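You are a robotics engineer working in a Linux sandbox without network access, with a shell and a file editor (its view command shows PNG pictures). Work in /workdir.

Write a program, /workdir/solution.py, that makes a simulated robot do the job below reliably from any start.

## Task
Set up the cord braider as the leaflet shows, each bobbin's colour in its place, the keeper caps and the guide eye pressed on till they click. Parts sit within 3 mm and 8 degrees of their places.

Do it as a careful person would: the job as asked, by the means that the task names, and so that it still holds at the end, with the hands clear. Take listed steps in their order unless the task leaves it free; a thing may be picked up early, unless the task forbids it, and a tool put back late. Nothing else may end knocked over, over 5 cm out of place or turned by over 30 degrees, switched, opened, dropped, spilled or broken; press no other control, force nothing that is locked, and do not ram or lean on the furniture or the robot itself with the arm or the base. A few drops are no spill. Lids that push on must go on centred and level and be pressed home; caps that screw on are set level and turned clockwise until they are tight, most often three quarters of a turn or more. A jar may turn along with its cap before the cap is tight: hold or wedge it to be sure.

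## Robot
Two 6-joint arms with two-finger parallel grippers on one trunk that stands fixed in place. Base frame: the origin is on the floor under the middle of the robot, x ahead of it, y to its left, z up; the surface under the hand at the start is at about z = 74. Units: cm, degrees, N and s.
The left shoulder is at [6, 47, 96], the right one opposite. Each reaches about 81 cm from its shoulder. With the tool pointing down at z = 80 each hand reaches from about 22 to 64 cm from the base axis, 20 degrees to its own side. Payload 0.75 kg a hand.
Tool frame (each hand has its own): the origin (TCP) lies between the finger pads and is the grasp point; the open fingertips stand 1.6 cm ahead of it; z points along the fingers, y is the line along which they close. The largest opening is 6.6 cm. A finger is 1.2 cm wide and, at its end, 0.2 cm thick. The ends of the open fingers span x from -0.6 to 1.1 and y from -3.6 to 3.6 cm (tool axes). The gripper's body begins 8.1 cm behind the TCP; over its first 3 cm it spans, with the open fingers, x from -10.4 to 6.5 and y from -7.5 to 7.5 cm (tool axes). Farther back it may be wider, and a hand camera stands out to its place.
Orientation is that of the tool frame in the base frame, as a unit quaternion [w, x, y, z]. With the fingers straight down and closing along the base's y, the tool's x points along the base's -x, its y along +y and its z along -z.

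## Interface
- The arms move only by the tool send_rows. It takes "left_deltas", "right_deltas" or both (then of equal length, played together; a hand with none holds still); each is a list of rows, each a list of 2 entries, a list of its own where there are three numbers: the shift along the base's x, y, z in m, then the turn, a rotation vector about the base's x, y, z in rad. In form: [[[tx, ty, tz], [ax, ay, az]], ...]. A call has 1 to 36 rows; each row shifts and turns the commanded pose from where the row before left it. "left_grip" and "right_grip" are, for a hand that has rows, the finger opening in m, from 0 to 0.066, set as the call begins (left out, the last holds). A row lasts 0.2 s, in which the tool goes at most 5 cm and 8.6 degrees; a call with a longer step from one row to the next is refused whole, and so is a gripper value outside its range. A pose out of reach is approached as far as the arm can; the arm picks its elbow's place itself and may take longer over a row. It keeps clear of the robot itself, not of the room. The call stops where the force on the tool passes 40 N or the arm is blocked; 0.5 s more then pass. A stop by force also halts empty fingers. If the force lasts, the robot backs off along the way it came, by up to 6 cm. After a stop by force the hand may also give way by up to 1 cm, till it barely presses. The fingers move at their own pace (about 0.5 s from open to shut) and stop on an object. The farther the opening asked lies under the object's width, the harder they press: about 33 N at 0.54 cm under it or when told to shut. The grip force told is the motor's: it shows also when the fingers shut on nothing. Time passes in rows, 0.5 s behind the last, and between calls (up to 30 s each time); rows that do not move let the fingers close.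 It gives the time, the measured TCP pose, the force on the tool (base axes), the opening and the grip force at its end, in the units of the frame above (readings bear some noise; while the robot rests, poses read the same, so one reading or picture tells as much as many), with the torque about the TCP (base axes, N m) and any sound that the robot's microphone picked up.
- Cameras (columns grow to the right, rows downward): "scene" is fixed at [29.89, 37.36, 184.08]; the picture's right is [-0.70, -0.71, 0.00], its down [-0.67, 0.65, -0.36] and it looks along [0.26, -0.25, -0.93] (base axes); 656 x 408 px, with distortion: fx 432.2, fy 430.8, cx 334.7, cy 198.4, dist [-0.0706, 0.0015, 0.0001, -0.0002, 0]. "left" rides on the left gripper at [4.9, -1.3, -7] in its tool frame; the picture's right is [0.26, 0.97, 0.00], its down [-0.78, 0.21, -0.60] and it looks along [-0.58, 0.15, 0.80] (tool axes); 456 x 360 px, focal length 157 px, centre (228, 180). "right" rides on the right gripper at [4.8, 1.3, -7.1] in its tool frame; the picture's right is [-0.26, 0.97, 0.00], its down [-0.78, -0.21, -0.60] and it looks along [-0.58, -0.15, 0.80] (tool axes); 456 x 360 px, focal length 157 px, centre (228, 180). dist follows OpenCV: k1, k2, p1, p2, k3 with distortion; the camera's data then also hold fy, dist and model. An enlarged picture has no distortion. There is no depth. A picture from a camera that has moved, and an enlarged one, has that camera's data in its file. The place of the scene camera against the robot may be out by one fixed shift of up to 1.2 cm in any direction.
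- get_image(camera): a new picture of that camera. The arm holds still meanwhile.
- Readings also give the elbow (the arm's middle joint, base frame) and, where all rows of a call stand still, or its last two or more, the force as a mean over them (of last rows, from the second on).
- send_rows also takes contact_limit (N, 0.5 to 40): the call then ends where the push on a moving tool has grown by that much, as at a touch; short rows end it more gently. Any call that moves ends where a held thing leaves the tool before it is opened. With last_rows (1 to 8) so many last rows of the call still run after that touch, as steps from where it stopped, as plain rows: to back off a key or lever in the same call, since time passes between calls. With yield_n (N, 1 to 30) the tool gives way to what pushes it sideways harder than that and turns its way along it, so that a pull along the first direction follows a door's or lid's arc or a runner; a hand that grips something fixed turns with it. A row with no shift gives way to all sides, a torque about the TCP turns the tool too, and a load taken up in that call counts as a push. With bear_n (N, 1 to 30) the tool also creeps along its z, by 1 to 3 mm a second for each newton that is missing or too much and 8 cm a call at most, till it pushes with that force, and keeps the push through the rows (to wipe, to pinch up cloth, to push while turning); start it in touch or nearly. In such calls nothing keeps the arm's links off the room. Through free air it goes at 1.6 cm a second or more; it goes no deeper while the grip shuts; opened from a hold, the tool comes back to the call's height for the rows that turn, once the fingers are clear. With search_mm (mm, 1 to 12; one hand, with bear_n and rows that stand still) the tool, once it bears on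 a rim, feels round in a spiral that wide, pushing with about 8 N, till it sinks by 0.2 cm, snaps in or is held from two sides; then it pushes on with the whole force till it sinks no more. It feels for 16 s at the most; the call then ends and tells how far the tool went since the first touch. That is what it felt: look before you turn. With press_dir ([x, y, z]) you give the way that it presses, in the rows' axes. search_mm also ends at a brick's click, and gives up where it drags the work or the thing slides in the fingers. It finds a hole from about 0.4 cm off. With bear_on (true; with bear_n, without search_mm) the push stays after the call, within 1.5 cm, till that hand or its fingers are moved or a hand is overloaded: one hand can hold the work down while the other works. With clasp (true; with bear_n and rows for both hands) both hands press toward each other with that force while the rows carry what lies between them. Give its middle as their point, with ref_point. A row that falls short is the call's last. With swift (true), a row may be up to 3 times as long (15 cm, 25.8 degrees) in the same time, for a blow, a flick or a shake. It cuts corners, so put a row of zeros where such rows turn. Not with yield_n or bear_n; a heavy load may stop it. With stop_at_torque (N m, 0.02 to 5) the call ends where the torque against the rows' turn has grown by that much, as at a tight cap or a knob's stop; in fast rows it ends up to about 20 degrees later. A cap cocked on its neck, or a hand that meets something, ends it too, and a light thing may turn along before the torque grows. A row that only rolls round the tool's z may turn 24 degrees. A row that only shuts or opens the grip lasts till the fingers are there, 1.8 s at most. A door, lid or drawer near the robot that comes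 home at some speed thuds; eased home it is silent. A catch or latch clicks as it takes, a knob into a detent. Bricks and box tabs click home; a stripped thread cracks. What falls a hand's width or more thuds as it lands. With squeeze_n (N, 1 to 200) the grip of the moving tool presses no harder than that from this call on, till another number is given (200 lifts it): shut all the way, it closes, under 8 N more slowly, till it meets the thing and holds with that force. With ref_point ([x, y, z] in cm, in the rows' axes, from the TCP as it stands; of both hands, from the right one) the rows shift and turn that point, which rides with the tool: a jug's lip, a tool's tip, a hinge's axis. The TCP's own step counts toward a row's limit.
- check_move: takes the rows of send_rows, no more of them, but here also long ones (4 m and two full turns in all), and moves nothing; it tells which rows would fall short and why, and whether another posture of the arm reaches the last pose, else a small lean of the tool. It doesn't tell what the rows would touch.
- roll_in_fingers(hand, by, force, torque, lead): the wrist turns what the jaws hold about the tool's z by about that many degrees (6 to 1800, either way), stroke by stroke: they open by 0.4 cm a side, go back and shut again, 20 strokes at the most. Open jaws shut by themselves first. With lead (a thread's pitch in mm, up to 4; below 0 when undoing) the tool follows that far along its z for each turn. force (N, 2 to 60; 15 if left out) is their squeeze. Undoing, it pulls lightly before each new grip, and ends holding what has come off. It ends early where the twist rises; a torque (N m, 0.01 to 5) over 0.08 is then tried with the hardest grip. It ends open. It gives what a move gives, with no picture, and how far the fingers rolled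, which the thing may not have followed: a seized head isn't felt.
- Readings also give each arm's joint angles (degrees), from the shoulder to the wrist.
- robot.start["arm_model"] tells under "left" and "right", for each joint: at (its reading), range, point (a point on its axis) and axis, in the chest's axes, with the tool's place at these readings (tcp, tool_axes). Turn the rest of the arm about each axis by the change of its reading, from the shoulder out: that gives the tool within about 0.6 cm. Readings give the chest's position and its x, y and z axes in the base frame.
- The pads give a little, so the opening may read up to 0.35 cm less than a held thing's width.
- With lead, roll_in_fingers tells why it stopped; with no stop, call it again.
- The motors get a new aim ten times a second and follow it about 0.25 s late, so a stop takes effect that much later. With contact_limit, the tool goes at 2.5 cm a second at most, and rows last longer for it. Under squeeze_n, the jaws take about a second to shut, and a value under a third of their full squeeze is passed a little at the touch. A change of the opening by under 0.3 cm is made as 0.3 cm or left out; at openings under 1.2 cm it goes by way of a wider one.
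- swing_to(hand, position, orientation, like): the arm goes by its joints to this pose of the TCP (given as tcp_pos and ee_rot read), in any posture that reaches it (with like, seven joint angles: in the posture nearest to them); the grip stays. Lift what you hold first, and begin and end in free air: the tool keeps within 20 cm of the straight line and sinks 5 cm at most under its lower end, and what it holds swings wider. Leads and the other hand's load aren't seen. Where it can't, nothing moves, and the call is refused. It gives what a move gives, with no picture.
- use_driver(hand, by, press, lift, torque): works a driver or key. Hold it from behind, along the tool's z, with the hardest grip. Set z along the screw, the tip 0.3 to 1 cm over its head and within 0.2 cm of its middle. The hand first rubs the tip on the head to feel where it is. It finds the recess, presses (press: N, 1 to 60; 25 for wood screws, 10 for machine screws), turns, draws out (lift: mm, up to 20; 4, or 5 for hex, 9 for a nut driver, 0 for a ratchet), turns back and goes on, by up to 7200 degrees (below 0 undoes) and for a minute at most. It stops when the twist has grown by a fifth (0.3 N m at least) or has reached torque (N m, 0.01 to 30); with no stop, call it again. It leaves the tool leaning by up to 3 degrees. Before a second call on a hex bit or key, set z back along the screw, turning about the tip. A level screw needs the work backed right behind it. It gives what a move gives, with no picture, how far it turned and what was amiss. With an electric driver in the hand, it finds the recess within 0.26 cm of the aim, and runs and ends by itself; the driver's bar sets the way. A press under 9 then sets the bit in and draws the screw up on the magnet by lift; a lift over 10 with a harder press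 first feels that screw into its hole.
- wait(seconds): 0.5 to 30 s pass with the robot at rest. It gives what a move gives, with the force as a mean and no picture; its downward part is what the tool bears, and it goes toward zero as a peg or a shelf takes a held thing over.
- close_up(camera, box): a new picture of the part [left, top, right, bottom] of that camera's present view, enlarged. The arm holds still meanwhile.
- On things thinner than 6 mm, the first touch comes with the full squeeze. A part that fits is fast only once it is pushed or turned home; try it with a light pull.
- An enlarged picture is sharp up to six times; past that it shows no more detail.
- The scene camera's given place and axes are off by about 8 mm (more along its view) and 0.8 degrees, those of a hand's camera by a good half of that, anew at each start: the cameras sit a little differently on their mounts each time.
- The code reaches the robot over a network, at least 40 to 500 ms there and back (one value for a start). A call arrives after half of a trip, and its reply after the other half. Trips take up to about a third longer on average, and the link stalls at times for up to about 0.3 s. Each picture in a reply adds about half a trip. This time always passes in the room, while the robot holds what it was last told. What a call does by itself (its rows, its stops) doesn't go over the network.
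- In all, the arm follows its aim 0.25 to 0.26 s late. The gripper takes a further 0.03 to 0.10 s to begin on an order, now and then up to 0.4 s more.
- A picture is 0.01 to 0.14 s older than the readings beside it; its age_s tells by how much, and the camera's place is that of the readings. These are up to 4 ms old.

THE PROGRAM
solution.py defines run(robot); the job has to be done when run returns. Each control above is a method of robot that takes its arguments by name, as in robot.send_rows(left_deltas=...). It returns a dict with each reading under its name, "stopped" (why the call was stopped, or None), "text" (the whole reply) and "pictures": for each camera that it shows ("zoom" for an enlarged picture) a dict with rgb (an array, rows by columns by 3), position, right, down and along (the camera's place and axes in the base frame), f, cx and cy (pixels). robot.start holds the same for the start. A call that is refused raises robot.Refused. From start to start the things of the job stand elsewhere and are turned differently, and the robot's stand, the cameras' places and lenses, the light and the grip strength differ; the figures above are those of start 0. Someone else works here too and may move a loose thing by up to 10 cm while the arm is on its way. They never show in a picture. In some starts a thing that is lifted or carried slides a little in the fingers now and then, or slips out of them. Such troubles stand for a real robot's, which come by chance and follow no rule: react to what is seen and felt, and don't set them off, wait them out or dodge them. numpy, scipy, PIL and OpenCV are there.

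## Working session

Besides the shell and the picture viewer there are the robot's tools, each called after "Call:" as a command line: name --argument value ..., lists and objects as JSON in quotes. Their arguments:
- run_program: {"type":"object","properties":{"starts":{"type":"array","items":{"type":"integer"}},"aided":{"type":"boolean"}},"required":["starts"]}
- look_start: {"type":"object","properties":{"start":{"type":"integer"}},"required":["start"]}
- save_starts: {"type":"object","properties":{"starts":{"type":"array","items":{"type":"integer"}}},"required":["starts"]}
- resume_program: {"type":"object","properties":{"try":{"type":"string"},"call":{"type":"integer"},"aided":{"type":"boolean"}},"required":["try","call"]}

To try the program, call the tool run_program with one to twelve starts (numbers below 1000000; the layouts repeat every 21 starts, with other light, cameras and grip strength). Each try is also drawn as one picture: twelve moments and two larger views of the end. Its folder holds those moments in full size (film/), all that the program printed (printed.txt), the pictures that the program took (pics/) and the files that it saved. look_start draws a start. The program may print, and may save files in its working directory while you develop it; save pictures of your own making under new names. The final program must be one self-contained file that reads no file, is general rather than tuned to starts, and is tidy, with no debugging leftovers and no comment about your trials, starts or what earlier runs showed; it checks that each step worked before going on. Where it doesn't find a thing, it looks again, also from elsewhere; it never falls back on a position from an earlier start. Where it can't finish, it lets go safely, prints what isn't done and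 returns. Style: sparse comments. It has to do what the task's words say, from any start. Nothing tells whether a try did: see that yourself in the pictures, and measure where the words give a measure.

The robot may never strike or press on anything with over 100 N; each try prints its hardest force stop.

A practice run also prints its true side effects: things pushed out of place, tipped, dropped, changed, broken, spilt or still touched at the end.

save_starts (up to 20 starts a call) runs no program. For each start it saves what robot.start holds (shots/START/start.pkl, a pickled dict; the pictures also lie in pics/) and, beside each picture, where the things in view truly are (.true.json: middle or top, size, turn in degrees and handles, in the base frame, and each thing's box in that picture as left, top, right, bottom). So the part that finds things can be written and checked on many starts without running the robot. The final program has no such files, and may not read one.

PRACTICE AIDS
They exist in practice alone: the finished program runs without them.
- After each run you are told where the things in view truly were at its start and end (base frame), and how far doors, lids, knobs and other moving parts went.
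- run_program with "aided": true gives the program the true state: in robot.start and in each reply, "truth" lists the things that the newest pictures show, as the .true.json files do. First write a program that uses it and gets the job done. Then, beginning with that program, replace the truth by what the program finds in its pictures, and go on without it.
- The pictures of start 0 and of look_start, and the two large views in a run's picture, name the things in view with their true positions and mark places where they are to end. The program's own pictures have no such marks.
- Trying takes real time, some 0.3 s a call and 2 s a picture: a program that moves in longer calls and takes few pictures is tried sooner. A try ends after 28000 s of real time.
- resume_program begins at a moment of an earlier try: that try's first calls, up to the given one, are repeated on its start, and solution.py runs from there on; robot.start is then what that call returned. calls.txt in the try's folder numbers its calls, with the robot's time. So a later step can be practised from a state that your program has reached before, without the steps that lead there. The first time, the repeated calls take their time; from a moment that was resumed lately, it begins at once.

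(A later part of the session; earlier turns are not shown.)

```bash
cd /workdir && cat src/j_skill.py src/f_arm.py
```

```text
# ---------------------------------------------------------------- taking, fitting and pressing

STIFFNESS = np.array([160, 190, 600, 15, 75, 10]) * 100.0
SECOND_TRIES = 0.15 * np.array([(0, 0, 0), (0, 0, 0), (0, 0, 0), (1, 0, 0), (-1, 0, 0), (0, 1, 0), (0, -1, 0)])


def aligned(place, hold, near):
    """The tool pose, near the given one, that puts a part held like this at the place."""
    if not place.kind.turned:
        return max(place.T @ place.kind.turns @ inv(hold), key=lambda T: np.trace(T[:3, :3].T @ near[:3, :3]))
    R = swing(near[:3, :3] @ hold[:3, 2], place.T[:3, 2]) @ near[:3, :3]
    return pose(place.T[:3, 3] - R @ hold[:3, 3], R)


def misfit(T, place):
    """How far a part at T is beside and above the place, and by how many degrees it is turned from it."""
    turned = angle(T[:3, 2], place.T[:3, 2])
    if not place.kind.turned:
        turned = min(norm(rotvec(inv(T) @ P)) for P in place.T @ place.kind.turns)
    return norm((T - place.T)[:2, 3]), (T - place.T)[2, 3], turned / DEG


def started(thing, place):
    """Whether the part already sits on or in its place, though maybe not home."""
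    beside, above, turned = misfit(thing.T, place)
    return thing.kind is place.kind and beside < 0.5 and turned < 7 and above < place.sunk - 0.2


def behind(thing, kind, way):
    """The place from which the foot of an upright part of that kind can push the thing along the way."""
    points = apply(thing.T, thing.kind.points)
    foot = np.r_[thing.spots().mean(0)[:2], points[:, 2].min() + 0.35]
    back = next(d for d in itertools.count(0, 0.1) if kind.shape.distance(points - foot + d * way).min() > 0.05 and d > 1)
    return part(kind, pose(foot - (back + 0.6) * way))


class Handler(Workcell):
    """Moves one part at a time."""

    def __init__(self, robot):
        super().__init__(robot)
        self.attempt, self.failures = None, []

    def costs(self, arm, T, openings, place, things):
        """The handling costs of the tool poses, raised near those at which something went wrong before."""
        cost = handling_costs(arm, T, openings, place, [t for t in things if t is not place] + [self.stand()])
        for P in (P for who, P in self.failures if who is arm):
            cost += 6 * (norm((T - P)[:, :3, 3]) < 3) * ((T[:, :3, :3] * P[:3, :3]).sum((1, 2)) > 2.85)
        return cost

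    def refind(self, arm, thing, T, doubt):
        seen = self.sight(arm, thing, T, doubt)
        if seen is None:
            self.things.remove(thing)
            raise Trouble("the %s is not where it was" % thing.kind.name)
        return seen

    def take(self, arm, thing, k, grip):
        """Closes the fingers on the part, with that one of its grips in the k-th of its turns."""
        grasp, width = thing.kind.turns[k] @ thing.kind.grasps[grip], thing.kind.width[grip]
        arm.opening, seen = thing.kind.opening[grip], thing.T
        margin = (arm.opening - width) / 2
        self.park(self.other(arm))
        arm.grip(arm.opening)
        self.attempt = arm, seen @ grasp
        self.travel(arm, within_reach(arm, raised(seen @ grasp, 6)))
        for doubt, height, within in ((2.2, 2.5, 0.5), (0.6, 0.8, 0.3), (0.4, 0, 0.14)):
            if height > 2 and (gone := self.moved()):
                self.things, self.attempt = [t for t in self.things if t not in gone], None
                raise Trouble("the %s has been moved" % gone[0].kind.name)
            seen = self.refind(arm, thing, seen, doubt)
            arm.go(raised(seen @ grasp, height), min(within, margin / 2), wiggle=height > 2 or margin > 0.6)
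        note(" at grasp", offset(arm.tool(), seen @ grasp) / SCALE)  #D
        hold = inv(arm.tool()) @ seen
        hold[1, 3] = inv(grasp)[1, 3]
        thing.T = seen
        self.things.remove(thing)
        arm.grip(0)
        note(" gap", arm.gap, width)  #D
        if not -0.55 < arm.gap - width < 0.3:
            arm.grip(arm.opening)
            raise Trouble("the fingers did not close on the %s" % thing.kind.name)
        arm.held, arm.hold = thing, hold

    def lift(self, arm):
        """Raises the part, first drawing it out from under whatever overhangs it."""
        T, ways = arm.tool(), [d * rot(a * DEG * EZ)[:, 0] for d in (0, 1, 2) for a in range(0, 360, 30)]
        if not arm.held.sunk:
            points = apply(T @ arm.hold, arm.held.kind.points)
            swept = np.vstack([points + h * EZ for h in np.arange(1, 5, 0.5)])
            clear = clearance(np.array(ways)[:, None] + swept, np.zeros(len(swept)), self.things, 0.7)
            way = ways[np.argmax(clear - 0.25 * norm(ways))]
            if way.any():
                note(" draw out", way, clear[0], clear.max())  #D
                arm.creep(T := pose(way + 0.2 * EZ) @ T)
        arm.creep(raised(T, arm.held.sunk + 2.5))
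        if not self.sight_held(arm) and not self.sight_held(arm):
            raise Trouble("the %s does not show in the fingers" % arm.held.kind.name)

    def carry(self, arm, place):
        """Takes the held part to above the place, and returns the tool pose at which it would be home."""
        T = place.T @ place.kind.turns @ inv(arm.hold)
        cost = self.costs(arm, T, arm.opening, place, self.things)
        if not np.isfinite(cost.min()):
            raise Trouble("the %s cannot be brought to its place as it is held" % place.kind.name)
        goal = T[cost.argmin()]
        self.attempt = arm, goal
        self.travel(arm, arm.joints(raised(goal, place.sunk + 2.3)))
        return goal

    def line_up(self, arm, place, goal, observer):
        """Hovers over the place till the pictures agree, and returns the tool pose at which the part is home."""
        for _ in range(4):
            if place.sunk:
                self.sight_base(arm)
            aim = copy.copy(place)
            if place.kind is EYE and place.sunk:
                arch = next(t for t in self.things if t.kind is ARCH)
                seen = self.sight(arm, arch, arch.T, 0.5)
                if seen is None:
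                    raise Trouble("the arch does not show")
                aim.T = seen @ pose(EYE_SEAT)
            if not self.sight_held(arm) and place.sunk:
                raise Trouble("the %s does not show in the fingers" % place.kind.name)
            if observer:
                self.sight_legs(arm, observer)
            goal = aligned(aim, arm.hold, goal)
            miss = offset(raised(goal, place.sunk + 2), arm.tool())
            if norm(miss[3:]) > 9 * DEG:
                goal = self.carry(arm, place)
            else:
                arm.settle(arm.line(raised(goal, place.sunk + 2)))
            if norm(miss[:2]) < 0.5 and norm(miss[3:]) < 2 * DEG:
                break
        return goal

    def enter(self, arm, goal, depth):
        """Eases the part down; whether it has gone in, or has stopped on the rim."""
        for height in (1.4, 0.9, 0.5, 0.3, 0.3):
            arm.creep(raised(goal, depth + height))
            state("creep", arm, goal)  #D
            if height < 0.6 and norm(offset(arm.tool(), goal)[:2]) < 0.12:
                break
        for _ in range(3):
            arm.creep(raised(goal, max(depth - 1.0, -0.3)), 0.5)
            state("enter", arm, goal)  #D
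            if not depth or offset(arm.tool(), goal)[2] < max(depth - 0.6, 0.62 * depth):
                return True
            if arm.force[2] > 6:
                break
        return False

    def press(self, arm, goal, snaps):
        """Pushes straight down, harder and harder, till the part clicks or, if it has no catch, is home."""
        clicks, start, J, trim = self.link.clicks, arm.aim.copy(), jacobian(arm.q), 0
        for force in np.arange(3, 64, 3):
            trim = trim + 0.5 * np.linalg.solve(J, offset(goal, arm.tool()) * [1, 1, 0, 1, 1, 1])
            arm.send([start - force * J[2] / STIFFNESS + trim] * 3)
            state("press %d" % force, arm, goal)  #D
            home = self.link.clicks > clicks if snaps else offset(arm.tool(), goal)[2] < 0.15
            if home or arm.force[2] > (33 if snaps else 14):
                break
        arm.send(arm.ramp(start, 1.0))

    def bring(self, arm, place):
        """Carries the held part to the place and starts it in; returns the tool pose at which it is home."""
        self.park(self.other(arm))
        goal, observer = self.carry(arm, place), None
        if place.kind is ARCH:
            legs = apply(arm.tool() @ arm.hold, [(x, 0, z) for x in (-9, 9) for z in range(-1, 11)])
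            observer = self.look_at([self.other(arm)], legs, (20, 24, 28, 33, 38, 45), TABLE, 0.4)
        for shift in SECOND_TRIES:
            goal = pose(shift) @ self.line_up(arm, place, goal, observer)
            if self.enter(arm, goal, place.sunk):
                return goal
            arm.settle(arm.line(raised(goal, place.sunk + 2)))
        raise Trouble("the %s does not go in" % place.kind.name)

    def leave(self, arm, place, goal):
        """Pushes the part home and lets go; whether it then sits as it should."""
        thing, snaps, clicks = arm.held, place.snaps(), self.link.clicks
        arm.follow(raised(goal, -0.5))
        state("home", arm, goal)  #D
        if snaps and self.link.clicks == clicks or offset(arm.tool(), goal)[2] > 0.3 and place.sunk:
            self.press(arm, goal, snaps)
        arm.follow(raised(goal, 0.2))
        state("relaxed", arm, goal)  #D
        wide = thing.kind.opening.max()
        if room(arm, arm.q[None], wide, self.things)[0] > 0.8:
            arm.opening = wide
        thing.T, thing.sunk, arm.held = place.T, place.sunk, None
        self.things.append(thing)
        arm.grip(arm.opening)
        arm.settle(arm.line(raised(arm.tool(), min(place.sunk + 2.5, 4))))
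        if place.sunk:
            self.sight_base(arm)
        if snaps and self.link.clicks > clicks:
            return True
        seen = self.refind(arm, thing, place.T, 0.6)
        beside, above, turned = misfit(seen, place)
        if place.sunk and beside < 0.7 and above < 0.3 and turned < 6:
            return not snaps
        thing.T = seen
        return not place.sunk

    def shove(self, arm, thing, target):
        """Pushes the thing toward the target, in short strokes, with the foot of the held part."""
        for _ in range(10):
            self.carry(arm, behind(thing, arm.held.kind, unit(target - thing.T[:3, 3])))
            thing.T = self.refind(arm, thing, thing.T, 1.5)
            way = (target - thing.T[:3, 3]) * [1, 1, 0]
            note(" shove", thing.T[:3, 3], way)  #D
            if norm(way) < 1.5:
                break
            goal = self.bring(arm, behind(thing, arm.held.kind, unit(way)))
            arm.creep(pose(2.6 * unit(way)) @ goal)
            state("pushed", arm, goal)  #D
            thing.T = pose(1.8 * unit(way)) @ thing.T
            arm.creep(raised(pose(2 * unit(way)) @ goal, 2.5))


# ---------------------------------------------------------------- arm control

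DEAD_BAND = np.array([0.32, 0.85, -0.5, 0.18, 0.15, 0.35]) * DEG
JOINT_LOW = np.array([-120, -60, 25, -150, 14, -165]) * DEG
JOINT_HIGH = np.array([120, 68.5, 158, 150, 118, 165]) * DEG
SHOULDER_STOP = 69.7 * DEG
# Calibration state: shoulder shift, joint offsets, camera mount, and joint errors that fade with travel.
SHOULDER, ZERO, MOUNT, LOCAL = slice(0, 3), slice(3, 9), slice(9, 15), slice(15, 21)
LOCAL_SPREAD = np.array([0.12, 0.2, 0.25, 0.3, 0.4, 0.3]) * DEG
CALIBRATION_SPREAD = np.r_[[0.9] * 3, np.array([1.5, 2, 2.5, 3, 3.5, 3]) * DEG, [0.7] * 3, [0.4 * DEG] * 3, LOCAL_SPREAD]
FIT_FLOOR = np.diag(np.r_[[0.015] * 3, [0.05 * DEG] * 3] ** 2)


class Trouble(Exception):
    """A step did not go as planned."""


class Lost(Trouble):
    """The held part left the fingers."""


class Link:
    """The robot's controls. A click can be reported by any of them, so all replies are listened to."""

    def __init__(self, robot):
        self.robot, self.start, self.clicks = robot, robot.start, 0

    def call(self, control, **arguments):
        try:
            reply = getattr(self.robot, control)(**arguments)
        except self.robot.Refused as refusal:
            raise Trouble("refused: %s" % refusal)
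        self.clicks += len(re.findall("heard.*(?:snap|click)", reply["text"]))
        heard(reply)  #D
        return reply

    def picture(self, camera, box=None):
        if box is None:
            return self.call("get_image", camera=camera)["pictures"][camera]
        return self.call("close_up", camera=camera, box=np.round(box).astype(int).tolist())["pictures"]["zoom"]

    def view(self, camera, lens, points=None, margin=0.0):
        """A picture through the lens, enlarged on the points if there are any."""
        if points is None:
            return View(self.picture(camera), lens.T, lens.blockers)
        u = np.clip(lens.project(points), 0, lens.size)
        pad = margin * lens.f[0] / max(lens.local(points)[:, 2].min(), 3)
        half = lens.size / 2 * np.clip(((np.ptp(u, axis=0) + 2 * pad) / lens.size).max(), 1 / 6, 1)
        middle = np.clip((u.min(0) + u.max(0)) / 2, half, lens.size - half)
        view = View(self.picture(camera, np.r_[middle - half, middle + half]), lens.T, lens.blockers)
        view.table = lens.table
        return view

    def mosaic(self, camera, lens, points):
        """One large picture, pieced together from a plain one and enlarged ones of the points."""
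        spots, size = lens.project(points), (3.3 * lens.size).astype(int)
        n = (np.stack(np.meshgrid(*map(np.arange, size)), -1) + 0.5 - size / 2) / (3 * lens.f[0])
        rays = apply(lens.T, 100 * np.dstack([n, np.ones(size[::-1])]))
        view = self.view(camera, lens)
        u = view.project(rays)
        rgb = sample(view.rgb, u) * view.inside(u, 1)[..., None]
        for cell in itertools.product(range(3), repeat=2):
            box = np.clip(np.array([np.subtract(cell, 0.03), np.add(cell, 1.03)]) / 3, 0, 1) * lens.size
            if np.all((spots > box[0]) & (spots < box[1]), axis=1).any():
                view = View(self.picture(camera, box.ravel()), lens.T)
                u = view.project(rays)
                inside = view.inside(u, 1) & rgb.any(-1)
                piece = sample(view.rgb, u)[inside]
                rgb[inside] = piece * np.median((rgb[inside][::16] + 1) / (piece[::16] + 1), axis=0)
        return View(dict(rgb=rgb, f=3 * lens.f[0], cx=size[0] / 2, cy=size[1] / 2), lens.T, lens.blockers)


class Arm:
    """One arm. Joint angles are as read; poses are true ones, by a calibration learnt from its camera.

    The joints rest at about self.aim when self.command is commanded; the difference is their sag.
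    """

    def __init__(self, link, name):
        self.link, self.name = link, name
        self.side = 1 if name == "left" else -1
        model = link.start["arm_model"][name]
        self.shoulder = np.add(link.start["chest position"], model["point"][1])
        self.x, self.P = np.zeros(21), np.diag(CALIBRATION_SPREAD ** 2)
        self.q = None
        self.read(link.start)
        self.command, self.aim, self.lead = self.q, self.q, np.zeros(6)
        picture = link.start["pictures"][name]
        self.given_mount = inv(forward(self.shoulder, self.q)) @ camera_pose(picture)
        self.first_view = View(picture)
        self.held, self.hold, self.opening, self.calibrated = None, None, OPEN, False

    def read(self, reply):
        name, sense = self.name, -self.side
        self.posture = list(reply[name + "_joint angles"])
        q = np.radians(self.posture)[[0, 1, 3, 4, 5, 6]] * [sense, 1, 1, sense, 1, sense]
        w, *xyz = reply[name + "_ee_rot"]
        T, J = forward(self.shoulder, q), jacobian(q)
        weight = 1 / np.r_[[0.01] * 3, [0.001] * 3]
        miss = offset(pose(reply[name + "_tcp_pos"], Rotation.from_quat([*xyz, w]).as_matrix()), T)
        A = J * weight[:, None]
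        q = q + np.linalg.solve(A.T @ A + np.eye(6) / 0.0006 ** 2, A.T @ (miss * weight))
        if self.q is not None:
            fade = np.ones(21)
            fade[LOCAL] = np.exp(-norm(q - self.q) / 1.2 - 0.01)
            self.x *= fade
            self.P = self.P * np.outer(fade, fade) + np.diag((1 - fade ** 2) * CALIBRATION_SPREAD ** 2)
        self.q, self.gap = q, reply[name + "_finger_gap"]
        self.force = np.array(reply.get(name + "_mean force", reply[name + "_contact_force"]))

    def chain(self, q=None):
        return self.shoulder + self.x[SHOULDER], (self.q if q is None else q) + self.x[ZERO] + self.x[LOCAL]

    def tool(self, q=None):
        return forward(*self.chain(q))

    def limbs(self, q=None):
        """The upper arm, the forearm, the hand and what it holds."""
        T = self.tool(q)
        joints = [self.chain()[0], elbow(*self.chain(q)), T[:3, 3] - HAND * T[:3, 2]]
        limbs = [Thing(LIMB, pose(a, swing(EZ, b - a))) for a, b in zip(joints, joints[1:])] + [Thing(HAND_SHAPE, T)]
        return limbs + ([Thing(self.held.shape, T @ self.hold)] if self.held else [])

    def mount(self):
        return nudged(self.given_mount, self.x[MOUNT])

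    def joints(self, T):
        return inverse(self.shoulder + self.x[SHOULDER], T) - self.x[ZERO] - self.x[LOCAL]

    def reaches(self, T):
        q = self.joints(T)
        return np.all((q >= JOINT_LOW) & (q <= JOINT_HIGH), axis=-1)

    def sensitivity(self, point):
        """How the calibration moves a point that rides with the camera."""
        T, J = self.tool(), jacobian(self.chain()[1])
        H = np.zeros((6, 21))
        H[:3, SHOULDER] = np.eye(3)
        H[:, ZERO] = H[:, LOCAL] = lever(point - T[:3, 3]) @ J
        H[:, MOUNT] = lever(point - (T @ self.mount())[:3, 3]) @ np.kron(np.eye(2), T[:3, :3])
        return H

    def learn(self, H, fit, expected, floor=FIT_FLOOR):
        """Kalman update from a thing seen at fit.T that is known to be at expected; H moves its seen pose."""
        soften = np.linalg.inv(np.eye(6) + fit.info @ floor)
        info, drive = soften @ fit.info, soften @ (fit.info @ offset(expected, fit.T) - fit.pull)
        gain = self.P @ H.T @ np.linalg.inv(np.eye(6) + info @ H @ self.P @ H.T)
        self.x = self.x + gain @ drive
        self.P = self.P - gain @ info @ H @ self.P

    def anchor(self):
        """Gives the command as a whole pose, since rows only add to whatever was commanded before."""
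        T = forward(self.shoulder, self.command)
        quaternion = np.roll(Rotation.from_matrix(T[:3, :3]).as_quat(), 1)
        with contextlib.suppress(Trouble):
            self.read(self.link.call("swing_to", hand=self.name, position=T[:3, 3].tolist(),
                                     orientation=quaternion.tolist(), like=self.posture))
            self.aim, self.lead = self.q, np.zeros(6)

    def send(self, path, gap=None):
        """Runs one row for each set of joint angles in path."""
        for first in range(0, len(path), 36):
            aims = np.array([self.aim, *path[first:first + 36]])
            aims[1:, 1] = np.minimum(aims[1:, 1], SHOULDER_STOP - self.command[1] + self.aim[1])
            commands = aims + self.command - self.aim
            poses = forward(self.shoulder, commands)
            steps = [offset(b, a) for a, b in zip(poses, poses[1:])]
            call = {self.name + "_deltas": [[(d[:3] / 100).tolist(), d[3:].round(9).tolist()] for d in steps]}
            if gap is not None:
                call[self.name + "_grip"] = gap / 100
            reply = self.link.call("send_rows", **call)
            self.read(reply)
            self.command, self.aim = commands[-1], aims[-1]
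            if reply["stopped"] or "out of reach" in reply["text"]:
                self.command, self.aim, self.lead = self.q, self.q, np.zeros(6)
                if self.held and "left the tool" in str(reply["stopped"]):
                    raise Lost("the %s slipped out of the fingers" % self.held.kind.name)
                raise Trouble(reply["stopped"] or "the %s hand fell short" % self.name)

    def ramp(self, goal, speed=4.0, start=None):
        start = self.aim if start is None else start
        a, b = (forward(self.shoulder, q) for q in (start, goal))
        n = max(norm(offset(b, a)[:3]) / speed, np.abs(goal - start).max() / (1.6 * speed * DEG), 1)
        for n in range(int(np.ceil(n)), 400):
            path = [start + (goal - start) * k / n for k in range(n + 1)]
            poses = forward(self.shoulder, np.array(path))
            steps = np.array([offset(b, a) for a, b in zip(poses, poses[1:])])
            if norm(steps[:, :3]).max() < 1.15 * speed and norm(steps[:, 3:]).max() < 8 * DEG:
                break
        return path[1:]

    def line(self, T, speed=1.5, start=None):
        start = self.tool(self.aim if start is None else start)
        d = offset(T, start)
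        n = int(np.ceil(max(norm(d[:3]) / speed, norm(d[3:]) / (3 * DEG), 1)))
        path = [self.joints(nudged(start, d * k / n)) for k in range(1, n + 1)]
        if not np.isfinite(path).all() or np.abs(np.diff([self.aim, *path], axis=0)).max() > 25 * DEG:
            raise Trouble("no straight way for the %s hand" % self.name)
        return path

    def settle(self, path):
        """Runs the path, then works the joints' friction loose with a dying wiggle."""
        wiggle = [path[-1] + (-1) ** k * a * DEAD_BAND for k, a in enumerate(np.linspace(2.2, 0.3, 8))]
        self.send([*path, *wiggle, path[-1]])
        self.aim, self.lead = self.q, np.zeros(6)

    def go(self, T, within, wiggle=True):
        """Goes straight to T and corrects till the readings are about within that distance of it."""
        if wiggle:
            self.settle(self.line(T))
        for allowed in within + 0.001 * np.arange(16) ** 2:
            miss = offset(T, self.tool())
            note("    go", miss / SCALE)  #D
            if norm(miss[:3]) < allowed and norm(miss[3:]) < 0.8 * DEG + 0.1 * allowed:
                return
            if miss[2] < -0.3 and self.force[2] > 11:
                break
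            self.creep(T)
        raise Trouble("something holds the %s hand back" % self.name)

    def creep(self, T, learn=0.7):
        """Eases toward T, leading each joint by as much as it has been lagging."""
        goal, band = self.joints(T), np.abs(DEAD_BAND)
        way = np.clip((goal - self.q) / (0.12 * DEG), -1, 1)
        lag = self.lead + learn * (self.aim - self.q - self.lead)
        self.lead = lag + way * np.maximum(0.7 * band - lag * np.sign(way), 0)
        self.follow(T)

    def follow(self, T, speed=0.5):
        path = self.line(T, speed, self.aim - self.lead)
        self.send([q + self.lead for q in path + path[-1:] * 2])

    def grip(self, gap):
        self.send([self.aim] * 3, gap)

    def lens(self, q=None):
        """The hand's camera at these joint angles, with the fingers and what they hold before it."""
        lens, back = copy.copy(self.first_view), inv(self.mount())
        lens.T = self.tool(q) @ self.mount()
        lens.blockers = [(fingers(round(self.gap, 1)), back)] + ([(self.held.shape, back @ self.hold)] if self.held else [])
        return lens

    def view(self, points=None, margin=0.0):
        return self.link.view(self.name, self.lens(), points, margin)
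```

```bash
cd /workdir && cat src/c_parts.py src/h_plan.py
```

```text
# ---------------------------------------------------------------- the kit and the hand

TABLE, DECK = 74.0, 78.6
HOLES = np.array([(4.4, 4.4), (4.4, -4.4), (-4.4, 4.4), (-4.4, -4.4)])
EYE_SEAT, OPEN = (0, 0, 12.9), 6.6


def base_shape():
    s = Shape(0.3).box((-8.2, -11, -1.8), (8.2, 11, 0))
    for at in ((4.4, 0), (-4.4, 0), (0, 4.4), (0, -4.4)):
        s.circle(2.97, 0, at, -1).circle(3.32, 0, at, 1).circle(0.435, 0.02, at, 1)
    for at in HOLES:
        s.circle(0.51, 0, at)
    for y in (9, -9):
        s.box((-1.09, y - 1.09, 0), (1.09, y + 1.09, 3.13)).circle(0.5, 3.13, (0, y))
    s.box((-0.49, -16.89, -0.5), (0.49, -15.91, 1.55))
    s.box((-8.8, -19.2, -4.6), (8.8, 11.2, -3.6), False).box((-7.6, -10.4, -3.4), (7.6, 10.4, -1.8), False)
    s.lathe([(2.3, -3.4), (2.3, -1.0)], (0, -16.4), False).lathe([(1.1, -1.0), (1.1, -0.5)], (0, -16.4), False)
    return s.box((-1.5, -15, -3.4), (1.5, -10, -2.0), False)


def carrier_shape():
    s = Shape(0.12).lathe([(0.3, 0), (0.45, 0.2), (0.45, 1.6)]).lathe([(1.7, 1.6), (1.7, 1.9)])
    return s.lathe([(1.0, 1.9), (1.0, 3.2)]).lathe([(0.4, 3.2), (0.4, 9.2), (0.28, 9.5)])


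def bobbin_shape():
    s = Shape(0.15).lathe([(1.9, 0), (1.9, 0.3)]).lathe([(1.76, 0.3), (1.76, 4.9)], edges=False)
    s.cones.append(((0, 0), 1.76, 0.3, 1.76, 4.9))
    s.lathe([(1.9, 4.9), (1.9, 5.2)])
    for r, z in itertools.product((1.67, 0.76), (0, 5.2)):
        s.circle(r, z)
    return s


def arch_shape():
    s = Shape(0.25).box((-10.2, -1.4, 12.5), (10.2, 1.4, 13.7)).circle(0.79, 13.7)
    for x in (9, -9):
        s.lathe([(0.35, 0), (0.5, 0.2), (0.5, 12.5)], (x, 0))
    return s


def crank_shape():
    s = Shape(0.12).box((-1.2, -1.2, 0), (1.2, 1.2, 2.0)).box((1.2, -0.65, 1.3), (5.6, 0.65, 2.0))
    s.loop([(0.55, 0.55, 2), (0.55, -0.55, 2), (-0.55, -0.55, 2), (-0.55, 0.55, 2)])
    knob = [(0.55, 2.0), (0.96, 2.93), (0.93, 4.8), (0.78, 5.0)]
    s.cones += [((4.85, 0), *p, *q) for p, q in zip(knob, knob[1:])]
    return s.lathe(knob, (4.85, 0), False).circle(0.85, 4.95, (4.85, 0))


def cap_shape():
    return Shape(0.08).lathe([(0.95, 0), (0.95, 1.17), (0.71, 1.49)]).circle(0.47, 0)


def eye_shape():
    s = Shape(0.08).lathe([(0.55, 0), (0.66, 0.2), (0.66, 0.8)]).lathe([(1.18, 0.8), (1.18, 1.68), (1.12, 1.8)])
    return s.circle(0.485, 1.8)


BASE = base_shape()
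STAND = Shape().box((-20, -70, TABLE), (17.6, 70, 83.4), False)
LEAFLET = Shape().box((-0.3, -21.5, 0), (0.5, 21.5, 30), False)
ARCH_BLOCK = (-11.2, -2.5, -0.6), (11.2, 2.5, 3.4)
CRANK_BLOCK = (-6.45, -2.8, -2), (9.05, 2.8, 0)

# Finger points are (x, distance outward from the pad, z) in the tool's axes.
FINGER_TIP = np.array([(0.8, 0, 1.6), (-0.12, 0, 1.6), (0.8, 0.29, 1.6), (-0.12, 0.29, 1.6), (-2.8, 0.78, -5.7),
                       (-2.7, 3.0, -5.7), (1.85, 2.5, -3.4), (1.8, 0.55, -3.6), (2.1, 0.8, -5.8)])
FINGER_ROOT = np.array([(1.8, 0.6, -3.6), (1.85, 2.5, -3.4), (2.2, 3.3, -4.1), (1.9, 4.6, -5.1), (2.2, 0.8, -5.8),
                        (2.1, 4.8, -5.9), (-2.8, 0.8, -5.7), (-2.8, 4.2, -5.7), (-2.8, 0.8, -8.2), (2.2, 0.8, -8.2),
                        (2.1, 4.2, -8.2), (-2.8, 4.2, -8.2)])
HAND_BLOCKS = [((-2.8, -7.3, -11.6), (1.6, 7.3, -8.1)), ((-10.4, -2.3, -14.5), (-2.8, 2.3, -9.6)),
               ((-3.6, -3.6, -23), (3.2, 3.6, -11.6))]
HAND_CAMERA = [(x, y, z) for x, z in ((1.6, -8.1), (4.3, -7.5), (5.6, -6.6), (6.6, -7.9), (5.3, -9), (1.6, -9.5))
               for y in (-2.2, 2.2)]


@functools.cache
def fingers(gap):
    s = Shape(0.1)
    for side in (1, -1):
        def place(p):
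            return (np.asarray(p, float) + [0, gap / 2, 0]) * [1, side, 1]
        s.solid(place(FINGER_TIP)).solid(place(FINGER_ROOT))
        s.line(place((0.8, 0, 1.6)), place((-0.12, 0, 1.6))).line(place((-0.18, 0.02, 1.43)), place((-2.2, 0.6, -4)))
        s.line(place((0.85, 0.39, 1.37)), place((1.75, 2.29, -3)))
    return s


def hand_shape():
    s = Shape().box((-2.8, -7.5, -8.1), (2.2, 7.5, -3), False).box((-2, -5.5, -3), (1.8, 5.5, 1.6), False)
    for lo, hi in HAND_BLOCKS + [(np.min(HAND_CAMERA, 0), np.max(HAND_CAMERA, 0))]:
        s.box(lo, hi, False)
    return s


HAND_SHAPE, LIMB = hand_shape(), Shape().lathe([(4.5, -3), (4.5, 33)], edges=False)
FINGER_POINTS = np.vstack([FINGER_TIP[:4], skin_points(FINGER_TIP, 0.9), skin_points(FINGER_ROOT, 1.5)])
BODY_POINTS = np.vstack([skin_points(HAND_CAMERA, 1.0)] + [skin_points(box_corners(*b), spacing)
                                                           for b, spacing in zip(HAND_BLOCKS, (1.6, 1.6, 3.0))])
HAND_POINTS = np.vstack([FINGER_POINTS, FINGER_POINTS * [1, -1, 1], BODY_POINTS])
JAW_SIDES = np.repeat([0.5, -0.5, 0], [len(FINGER_POINTS), len(FINGER_POINTS), len(BODY_POINTS)])

# Tints: red over green, green over blue, and brightness, as logarithms relative to the table top.
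BROWN, WOOD, RED, BLUE, GOLD, ORANGE, GREEN, WHITE, GREY, DARK = 1 << np.arange(10)
METAL = WHITE | GREY | DARK
TINTS = np.array([(BROWN, 0.02, 0, 0), (BROWN, 0.04, 0.02, -0.6), (WOOD, 0.04, 0.13, 0.25), (WOOD, 0.07, 0.17, -0.3),
                  (RED, 0.55, -0.16, 0), (RED, 1.3, -0.15, -0.3), (BLUE, -0.3, -0.75, 0.1), (BLUE, -0.5, -1, 0),
                  (GOLD, 0.07, 0.55, 0.4), (GOLD, 0.11, 1, -0.1), (ORANGE, 0.43, 0.5, 0.2), (ORANGE, 0.52, 0.9, -0.1),
                  (ORANGE, 0.3, 0.25, 0.4), (GREEN, -0.6, 0, -0.2), (WHITE, -0.17, -0.2, 0.8), (GREY, -0.17, -0.21, 0.2),
                  (DARK, -0.18, -0.24, -0.65)])
PAD = np.array([0.3, 0, 1.0])
ALL_ROUND, DOWNWARD, SIDEWAYS, ANY_WAY = range(0, 360, 10), range(-72, 73, 4), range(-100, 101, 4), range(-180, 180, 4)


class Kind:
    """A kind of thing: the tints of its solids, how it can lie, the turns that leave it alike, and its grips.

    A grip is (lowest point of the fingertips, width, opening, cost, azimuths, leans, cants of the jaws), in degrees.
    """

    def __init__(self, name, shape, paints, rests=((0, 0, 0),), turns=(0,), grips=()):
        self.name, self.shape = name, shape
        self.turns, self.turned = np.array([turn(a * DEG * EZ) for a in turns]), len(turns) > 2
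        self.points = np.vstack([skin_points(c, 1.0) for c in shape.corners])
        self.size = norm(np.ptp(self.points, axis=0))
        self.rests = [self.resting(turn(np.multiply(r, DEG))) for r in rests]
        areas = [ConvexHull(c).area for c in shape.corners]
        spots = [0.15 * c.mean(0) + 0.85 * skin_points(c, np.sqrt(area / 30)) for c, area in zip(shape.corners, areas)]
        counts = [len(s) for s in spots]
        self.spots, self.paints = np.vstack(spots), np.repeat(paints, counts)
        self.weights = np.repeat(np.divide(areas, counts), counts) / sum(areas)
        self.loose = bool(grips)
        if grips:
            rows = [(*point, width, opening, cost + (angles[2] / 14) ** 2, *np.radians(angles))
                    for point, width, opening, cost, *ranges in grips for angles in itertools.product(*ranges)]
            x, y, z, self.width, self.opening, self.cost, azimuth, lean, cant = np.array(rows).T
            axes = Rotation.from_rotvec(np.outer(cant, EX)).as_matrix() @ hand_axes(azimuth, lean)
            z = z + 0.6 * np.maximum(np.cos(lean), 0) + 0.7 * np.abs(np.sin(lean))
            self.grasps = pose(np.c_[x, y, z], axes) @ pose(-PAD)

    def resting(self, T):
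        """The pose, turned like T, in which the thing just touches the level z = 0."""
        return pose(-(self.points @ T[2, :3]).min() * EZ, T)


def tipped(*angles):
    return [(0, a, 0) for a in angles]


def round_grips(width, *rows):
    """The grips of a turned part, from rows of height, opening, cost and leans."""
    return [((0, 0, z), width, opening, cost, [0], leans, [0]) for z, opening, cost, leans in rows]


CARRIER = Kind("carrier", carrier_shape(), [METAL, DARK, DARK, METAL], tipped(0, 49, 100), ALL_ROUND,
               round_grips(0.8, (4.0, 5.4, 0, SIDEWAYS), (5.6, 5.4, 3, SIDEWAYS), (7.4, 5.4, 7, SIDEWAYS)))
BOBBINS = {name: Kind(name + " bobbin", bobbin_shape(), [tint | WHITE, tint, tint | WHITE], tipped(0, 90), ALL_ROUND,
                      round_grips(3.8, (2.4, OPEN, 0, SIDEWAYS), (3.3, OPEN, 3, DOWNWARD), (4.1, OPEN, 6, DOWNWARD)))
           for name, tint in (("blue", BLUE), ("red", RED), ("gold", GOLD))}
CAP = Kind("keeper cap", cap_shape(), [ORANGE], tipped(0, 90, 180), ALL_ROUND,
           round_grips(1.9, (0.36, 4.6, 0, ANY_WAY), (0.36, 2.8, 3, ANY_WAY)))
EYE = Kind("guide eye", eye_shape(), [WHITE | GREY] * 2, tipped(0, 90, 180), ALL_ROUND,
           round_grips(2.36, (0.5, 5.0, 0, DOWNWARD), (1.0, 5.0, 1, ANY_WAY), (0.5, 3.2, 3, DOWNWARD), (1.0, 3.2, 4, ANY_WAY)))
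# The arch's bar is taken flat by its sides, or else across its diagonal, where the squeeze does not twist it.
ARCH = Kind("guide arch", arch_shape(), [METAL] * 3, [(86, 0, 0), (180, 0, 0)], (0, 180),
            [((x, 0, z), 2.95, 6.0, 0.2 * x * x + cost, [0], DOWNWARD, cants) for x in range(-6, 7, 2)
             for z, cost, cants in ((11.7, 0, [0]), (12.0, 3, (-28, -23, 23, 28)))])
CRANK = Kind("crank", crank_shape(), [DARK | GREY, DARK | GREY, RED], [(0, 16, 0), (90, 0, 0), (-90, 0, 0)], (0,),
             [((0, 0, 0.4), 2.45, 5.2, 0, (0, 180), SIDEWAYS, [0]), ((4.85, 0, 2.7), 1.9, 5.2, 3, ALL_ROUND, SIDEWAYS, [0])])
ARCH_HOLDER = Kind("arch holder", Shape().box(*ARCH_BLOCK), [WOOD])
CRANK_HOLDER = Kind("crank holder", Shape().box(*CRANK_BLOCK), [WOOD])
CARRIER_HOLDER = Kind("carrier holder", Shape().box((-6.6, -6.2, 0), (6.6, 6.2, 2.2)), [WOOD])
# What to look for, in this order: the kind, the tint to start from, and what it consists of (kind, how deep it sits).
SOUGHT = [(Kind("arch in its holder", arch_shape().box(*ARCH_BLOCK), [METAL] * 3 + [WOOD]), WOOD, {ARCH: 3.4, ARCH_HOLDER: 0}),
          (Kind("crank on its holder", crank_shape().box(*CRANK_BLOCK), [DARK | GREY, DARK | GREY, RED, WOOD]), WOOD,
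           {CRANK: 1.6, CRANK_HOLDER: 0})]
SOUGHT += [(kind, tint, {kind: 0}) for kind, tint in (
    (CARRIER_HOLDER, WOOD), (ARCH_HOLDER, WOOD), (CRANK_HOLDER, WOOD), (BOBBINS["blue"], BLUE), (BOBBINS["gold"], GOLD),
    (BOBBINS["red"], RED), (CAP, ORANGE), (CRANK, RED), (ARCH, GREY | WHITE), (CARRIER, DARK), (EYE, WHITE))]
COUNTS = {kind: 1 for kind, _, _ in SOUGHT[2:]} | {CARRIER: 4, CAP: 4, BOBBINS["red"]: 2}


class Thing:
    """Something on the table. sunk is how far it has to rise to come free."""

    def __init__(self, shape, T, kind=None, sunk=0.0):
        self.shape, self.T, self.kind, self.sunk = shape, T, kind, sunk
        self.loose = kind is not None and kind.loose

    def box(self):
        return apply(self.T, self.shape.bounds())

    def distance(self, X):
        return self.shape.distance(apply(inv(self.T), X))

    def spots(self):
        return apply(self.T, self.kind.spots)

    def upright(self):
        return self.T[2, 2] > 0.95

    def snaps(self):
        return self.kind in (CAP, EYE) and self.sunk > 0


def part(kind, T, sunk=0.0):
    return Thing(kind.shape, T, kind, sunk)


# ---------------------------------------------------------------- grasps, ways and routes

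def clearance(X, slack, things, limit=3.0):
    """How near each set of points X[i] comes to the table or a thing. A point's slack is added, but not at a touch."""
    def eased(distance, slack):
        return np.minimum(distance + slack, 4 * distance)

    best = np.minimum(eased(X[..., 2] - TABLE, slack).min(1), limit)
    boxes = [t.box() for t in things]
    i, j = np.nonzero(X[..., 2] + slack < max(b[:, 2].max() for b in boxes) + limit)
    X, slack = X[i, j], slack[j]
    columns = X.T.copy()
    for thing, box in zip(things, boxes):
        lo, hi = box.min(0) - limit, box.max(0) + limit
        near = np.flatnonzero((columns[1] > lo[1]) & (columns[1] < hi[1]) & (columns[2] < hi[2] - slack))
        near = near[(columns[0, near] > lo[0]) & (columns[0, near] < hi[0])]
        np.minimum.at(best, i[near], eased(thing.distance(X[near]), slack[near]))
    return best


def room(arm, q, gap, things, loaded=False):
    """The clearance of the hand and forearm at each set of joint angles; the fingertips need less of it."""
    gap, half = np.broadcast_to(gap, len(q)), len(q) // 2
    if half > 200:
        return np.concatenate([room(arm, q[some], gap[some], things, loaded) for some in (slice(half), slice(half, None))])
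    T = arm.tool(q)
    hand = apply(T, HAND_POINTS) + np.outer(gap, JAW_SIDES)[..., None] * T[:, None, :3, 1]
    forearm = np.linspace(T[:, :3, 3] - HAND * T[:, :3, 2], elbow(*arm.chain(q)), 8, axis=1)
    load = apply(T @ arm.hold, arm.held.kind.points) if loaded else hand[:, :0]
    slack = np.r_[np.interp(HAND_POINTS[:, 2], [-7, 0], [0, 0.9]), [-3.0] * 8, [0.3] * load.shape[1]]
    return clearance(np.concatenate([hand, forearm, load], 1), slack, things)


def posture_cost(q):
    _, lift, bend, twist, wrist, roll = (q / DEG).T
    over = np.stack([lift - 64, 45 - bend, 37 - bend, 28 - wrist, np.abs(twist) - 35, np.abs(roll) - 45], 1)
    return np.square(np.maximum(over, 0) / [2, 10, 1.8, 12, 60, 100]).sum(1)


def handling_costs(arm, T, openings, thing, things):
    """The cost of taking or leaving the thing, as it lies, with the tool at each of the poses T."""
    cost, openings = np.full(len(T), np.inf), np.resize(openings, len(T))
    high, cant = raised(T, thing.sunk + 2.5), T[:, 2, 1] * thing.kind.turned
    lean = angle(T[:, :3, 2], -EZ) / DEG
    k = np.flatnonzero(arm.reaches(T) & arm.reaches(high) & (np.abs(cant) < 0.36) & (lean < (76 if thing.sunk else 180)))
    k = k[apply(T[k], BODY_POINTS[::7])[..., 2].min(1) > TABLE]
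    if len(k):
        q, above = arm.joints(T[k]), arm.joints(high[k])
        clear = np.minimum(room(arm, q, openings[k], things + [thing]), room(arm, above, openings[k], things))
        fair_lean, fair_cant = (14, 0.05) if thing.snaps() else (22 if thing.sunk else 30, 0.15)
        awkward = (lean[k] / fair_lean) ** 2 + (cant[k] / fair_cant) ** 2 + (thing.sunk > 0) * np.maximum(lean[k] - 66, 0) ** 2
        tight = 12 * np.maximum(1.2 - clear, 0) ** 2 + 0.3 * (3 - clear) + np.where(clear < -0.5, np.inf, 0)
        cost[k] = np.maximum(posture_cost(q), posture_cost(above)) + awkward + tight
    return cost


def best_move(here, there):
    """The cost of the best move between places with these tables of costs by arm, turn and grasp, and its index."""
    total = here + there.min(1, keepdims=True)
    return total.min() + 5, np.unravel_index(total.argmin(), total.shape)


def best_route(tables, ends):
    """The cheapest series of moves (arm, turn, grasp, place) from the first place to one of the ends, and its cost."""
    moves = [[best_move(here, there) for there in tables] for here in tables]
    costs, before = dijkstra(np.array([[m[0] for m in row] for row in moves]), indices=0, return_predecessors=True)
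    place = min(ends, key=lambda end: costs[end])
    cost, route = costs[place], []
    while before[place] >= 0:
        route.insert(0, (*moves[before[place]][place][1], place))
        place = before[place]
    return cost, route


def within_reach(arm, T):
    """Joint angles for the tool poses, each drawn toward the shoulder as far as is needed."""
    d = T[..., :3, 3] - HAND * T[..., :3, 2] - arm.chain()[0]
    excess = np.maximum(norm(d[..., :2]) - np.sqrt(np.maximum(59.5 ** 2 - d[..., 2] ** 2, 0)), 0)
    return np.clip(arm.joints(pose(-unit(d * [1, 1, 0]) * excess[..., None]) @ T), JOINT_LOW, JOINT_HIGH)


def free_way(arm, goal, things):
    """Corner points, in joint angles, of a short and high way to the goal: a lazily checked road map."""
    ends, loaded, rng = np.array([arm.aim, goal]), arm.held is not None, np.random.default_rng(0)
    tools, at_ends = arm.tool(ends), room(arm, ends, arm.gap, things, loaded)
    hang = apply(arm.hold, arm.held.kind.points)[:, 2].max() if loaded else 1.6

    def lack(q):
        away = norm(arm.tool(q)[:, None, :3, 3] - tools[:, :3, 3])
        return np.minimum((at_ends - 0.25 + 0.1 * away).min(1), 2.5) - room(arm, q, arm.gap, things, loaded)

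    poses, lacks = [raised(T, h) for T in tools for h in (3, 6, 10, 14, 19, 25)], {}
    for extra, allowed in ((0, 0), (40, 0), (60, 0.3), (0, 0.9)):
        poses += [nudged(raised(tools[i % 2], rng.uniform(3, 26)), rng.normal(0, [5, 7, 1, 0.2, 0.2, 0.4]))
                  for i in range(extra)]
        nodes = np.vstack([ends, np.nan_to_num(within_reach(arm, np.array(poses)))])
        tips, usable = arm.tool(nodes)[:, :3, 3], lack(nodes) <= allowed
        low = np.maximum(89 + hang - tips[:, 2], 0)
        steps = np.abs(nodes - nodes[:, None]) @ [45, 45, 35, 15, 15, 8]
        cost = (3 + 0.3 * steps + norm((tips - tips[:, None])[..., :2]) * (1 + 0.25 * (low + low[:, None])))
        cost *= usable & usable[:, None]
        while (before := dijkstra(cost, indices=1, return_predecessors=True)[1])[0] >= 0:
            way = [0]
            while way[-1] != 1:
                way.append(before[way[-1]])
            for i, j in zip(way, way[1:]):
                if (i, j) not in lacks:
                    lacks[i, j] = lacks[j, i] = lack(np.linspace(nodes[i], nodes[j], int(steps[i, j] / 1.5) + 2)).max()
                if lacks[i, j] > allowed:
                    cost[i, j] = cost[j, i] = 0
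                    break
            else:
                return nodes[way[1:]]
    raise Trouble("no free way for the %s hand" % arm.name)
```

```bash
cd /workdir; cat ex/xcommon.py ex/sub.py; ls runs | tail -30
```

```text
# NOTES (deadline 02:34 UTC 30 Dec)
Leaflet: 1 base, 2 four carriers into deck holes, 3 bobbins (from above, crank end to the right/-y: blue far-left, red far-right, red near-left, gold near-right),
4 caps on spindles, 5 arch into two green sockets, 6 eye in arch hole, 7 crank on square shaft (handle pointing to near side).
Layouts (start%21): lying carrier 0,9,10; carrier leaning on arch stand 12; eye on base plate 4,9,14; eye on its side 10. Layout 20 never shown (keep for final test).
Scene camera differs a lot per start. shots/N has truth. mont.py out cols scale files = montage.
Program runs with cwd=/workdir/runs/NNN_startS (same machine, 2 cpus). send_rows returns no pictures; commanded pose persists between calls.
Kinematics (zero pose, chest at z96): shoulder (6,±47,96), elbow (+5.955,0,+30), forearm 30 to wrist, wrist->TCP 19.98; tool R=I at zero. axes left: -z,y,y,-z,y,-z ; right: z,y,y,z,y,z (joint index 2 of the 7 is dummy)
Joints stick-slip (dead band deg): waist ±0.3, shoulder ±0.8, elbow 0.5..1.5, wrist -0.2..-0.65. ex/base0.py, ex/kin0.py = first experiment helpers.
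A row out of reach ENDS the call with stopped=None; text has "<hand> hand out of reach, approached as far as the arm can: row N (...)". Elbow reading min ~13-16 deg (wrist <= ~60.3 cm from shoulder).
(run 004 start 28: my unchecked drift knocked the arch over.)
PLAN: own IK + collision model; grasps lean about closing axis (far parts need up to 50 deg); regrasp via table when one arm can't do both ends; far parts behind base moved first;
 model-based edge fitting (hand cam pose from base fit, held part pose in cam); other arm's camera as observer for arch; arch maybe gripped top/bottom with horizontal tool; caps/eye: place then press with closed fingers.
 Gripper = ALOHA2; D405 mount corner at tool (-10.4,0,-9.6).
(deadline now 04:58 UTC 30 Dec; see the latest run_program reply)
Code lives in src/*.py (concatenated in name order -> solution.py); ex/dev.py = offline helpers (exec it; draw, grid, tune). 
Base model (origin deck top centre, x far, y left): rings at ±4.4 (r 2.97/3.32), holes (±4.4,±4.4), deck ±8.2 x ±11 x1.8 thick, sockets y=±9 (2.2 sq, top 3.13), shaft y=-16.4 (1.0 sq, top 1.55)
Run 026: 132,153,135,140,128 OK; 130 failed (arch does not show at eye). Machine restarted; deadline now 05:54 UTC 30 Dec


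# ---------------------------------------------------------------- development hooks
import pickle, os, traceback
np.set_printoptions(suppress=True, precision=2, linewidth=200)
DEBUG, RAW, LOGS, SHOWN, COUNT = [], [], [], [], [0]
Link.time = 0
def note(*a): print(*a, file=open("notes.txt", "a"))
def state(tag, arm, goal):
    d = offset(arm.tool(), goal)
    note("  ", tag, d[:3], "rot %.1f" % (norm(d[3:]) / DEG), "aim", offset(arm.tool(arm.aim), arm.tool())[:3], "F", arm.force, "gap", arm.gap)
def heard(reply):
    COUNT[0] += 1; Link.time = reply.get("time_s", Link.time)
    extra = [l for l in reply["text"].split("\n") if not l.startswith(("left_", "right_", "chest", "time")) and "allow a turn" not in l and "picture" not in l.lower() and "has an f" not in l and not l.startswith("stops so") and l.strip() != "taken" and l.strip()]
    if extra: note("  TEXT", str(extra)[:300], 'F', reply.get('left_contact_force'), reply.get('right_contact_force'), 'call', COUNT[0])
    if len(DEBUG) > len(RAW): dump()
def overlay(view, items):
    im = np.clip(view.rgb[..., ::-1], 0, 255).astype(np.uint8).copy()
    for k, (shape, T) in enumerate(items):
        for u in view.outline(shape, T)[1]: im[int(round(u[1])), int(round(u[0]))] = [(0, 255, 0), (255, 0, 255), (255, 255, 0)][k % 3]
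    return im
def shown(view, things):
    n = len(SHOWN); SHOWN.append(0)
    cv2.imwrite('look%d.jpg' % n, overlay(view, placed(things)), [1, 85]); cv2.imwrite('rawlook%d.jpg' % n, view.rgb[..., ::-1].astype(np.uint8), [1, 97])
    pickle.dump((view.f, view.T, things[0].T), open('rawlook%d.pkl' % n, 'wb'))
    note("LOOK", n, "missing", [k.name for k in missing(things)], "tipped", [(t.kind.name, t.T[:3, 3], round(t.T[2, 2], 2)) for t in things if t.loose and not t.upright()], "t", Link.time)
def dump():
    for i in range(len(RAW), len(DEBUG)):
        view, items = DEBUG[i]; DEBUG[i] = None
        RAW.append((cv2.imencode('.jpg', np.clip(view.rgb[..., ::-1], 0, 255).astype(np.uint8), [1, 96])[1], view.f, view.centre, view.T, [T for _, T in items]))
        im = overlay(view, items); cv2.putText(im, str(i), (3, 14), 0, 0.5, (0, 255, 255), 1); cv2.imwrite('dbg%03d.jpg' % i, im, [1, 93])
def _named():
    kinds = {k: v for k, v in globals().items() if isinstance(v, Kind)} | {'B' + k: v for k, v in BOBBINS.items()}
    return kinds | {'S' + k: v.shape for k, v in kinds.items()} | {k: v for k, v in globals().items() if isinstance(v, Shape) or (isinstance(v, type) and v.__module__ == __name__)}
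def checkpoint(job):
    names = {id(v): k for k, v in _named().items()}; names[id(job.link.robot)] = 'robot'
    class P(pickle.Pickler):
        def persistent_id(self, o): return names.get(id(o))
    for l in [a.first_view for a in job.arms] + [job.lens]: l.rgb = l.tone = None
    with open('ck%d.pkl' % COUNT[0], 'wb') as f: P(f).dump(job)
    note('CK', COUNT[0])
def load(path, robot=None):
    names = _named() | {'robot': robot}
    class U(pickle.Unpickler):
        def persistent_load(self, k): return names[k]
    return U(open(path, 'rb')).load()
_run = run
def run(robot):
    try:
        if os.path.exists('/workdir/ex/resume.txt'):
            tr, n = open('/workdir/ex/resume.txt').read().split(); COUNT[0] = int(n)
            job = load('/workdir/runs/%s/ck%s.pkl' % (tr, n), robot); stock, first = job.take_stock, [1]
            job.bound_for = []
            for a in job.arms:
                a.calibrated = True
                if not hasattr(a, 'command'): a.command = a.q; a.posture = robot.start[a.name + '_joint angles']; a.anchor()
            def once():
                del job.take_stock
            job.take_stock = once
            print(job.finish())
        else: _run(robot)
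    except Exception: note(traceback.format_exc()); raise
    finally:
        dump(); pickle.dump(RAW, open('raw.pkl', 'wb'))
        print(''.join(l for l in open('notes.txt') if l.startswith('TROUBLE'))[:600])
def sub(f,a,b,n=1):
    s=open('/workdir/src/'+f).read(); assert s.count(a)>=1,(f,a); assert n==0 or s.count(a)==n,(f,a,s.count(a)); open('/workdir/src/'+f,'w').write(s.replace(a,b))
021_start72
021_start75
021_start77
022_start63
023_start64
023_start66
023_start84
023_start93
023_start96
023_start98
024_start100
024_start101
024_start103
024_start89
024_start90
024_start92
024_start95
024_start97
025_start105
025_start108
025_start111
025_start112
025_start115
025_start117
026_start128
026_start130
026_start132
026_start135
026_start140
026_start153
```

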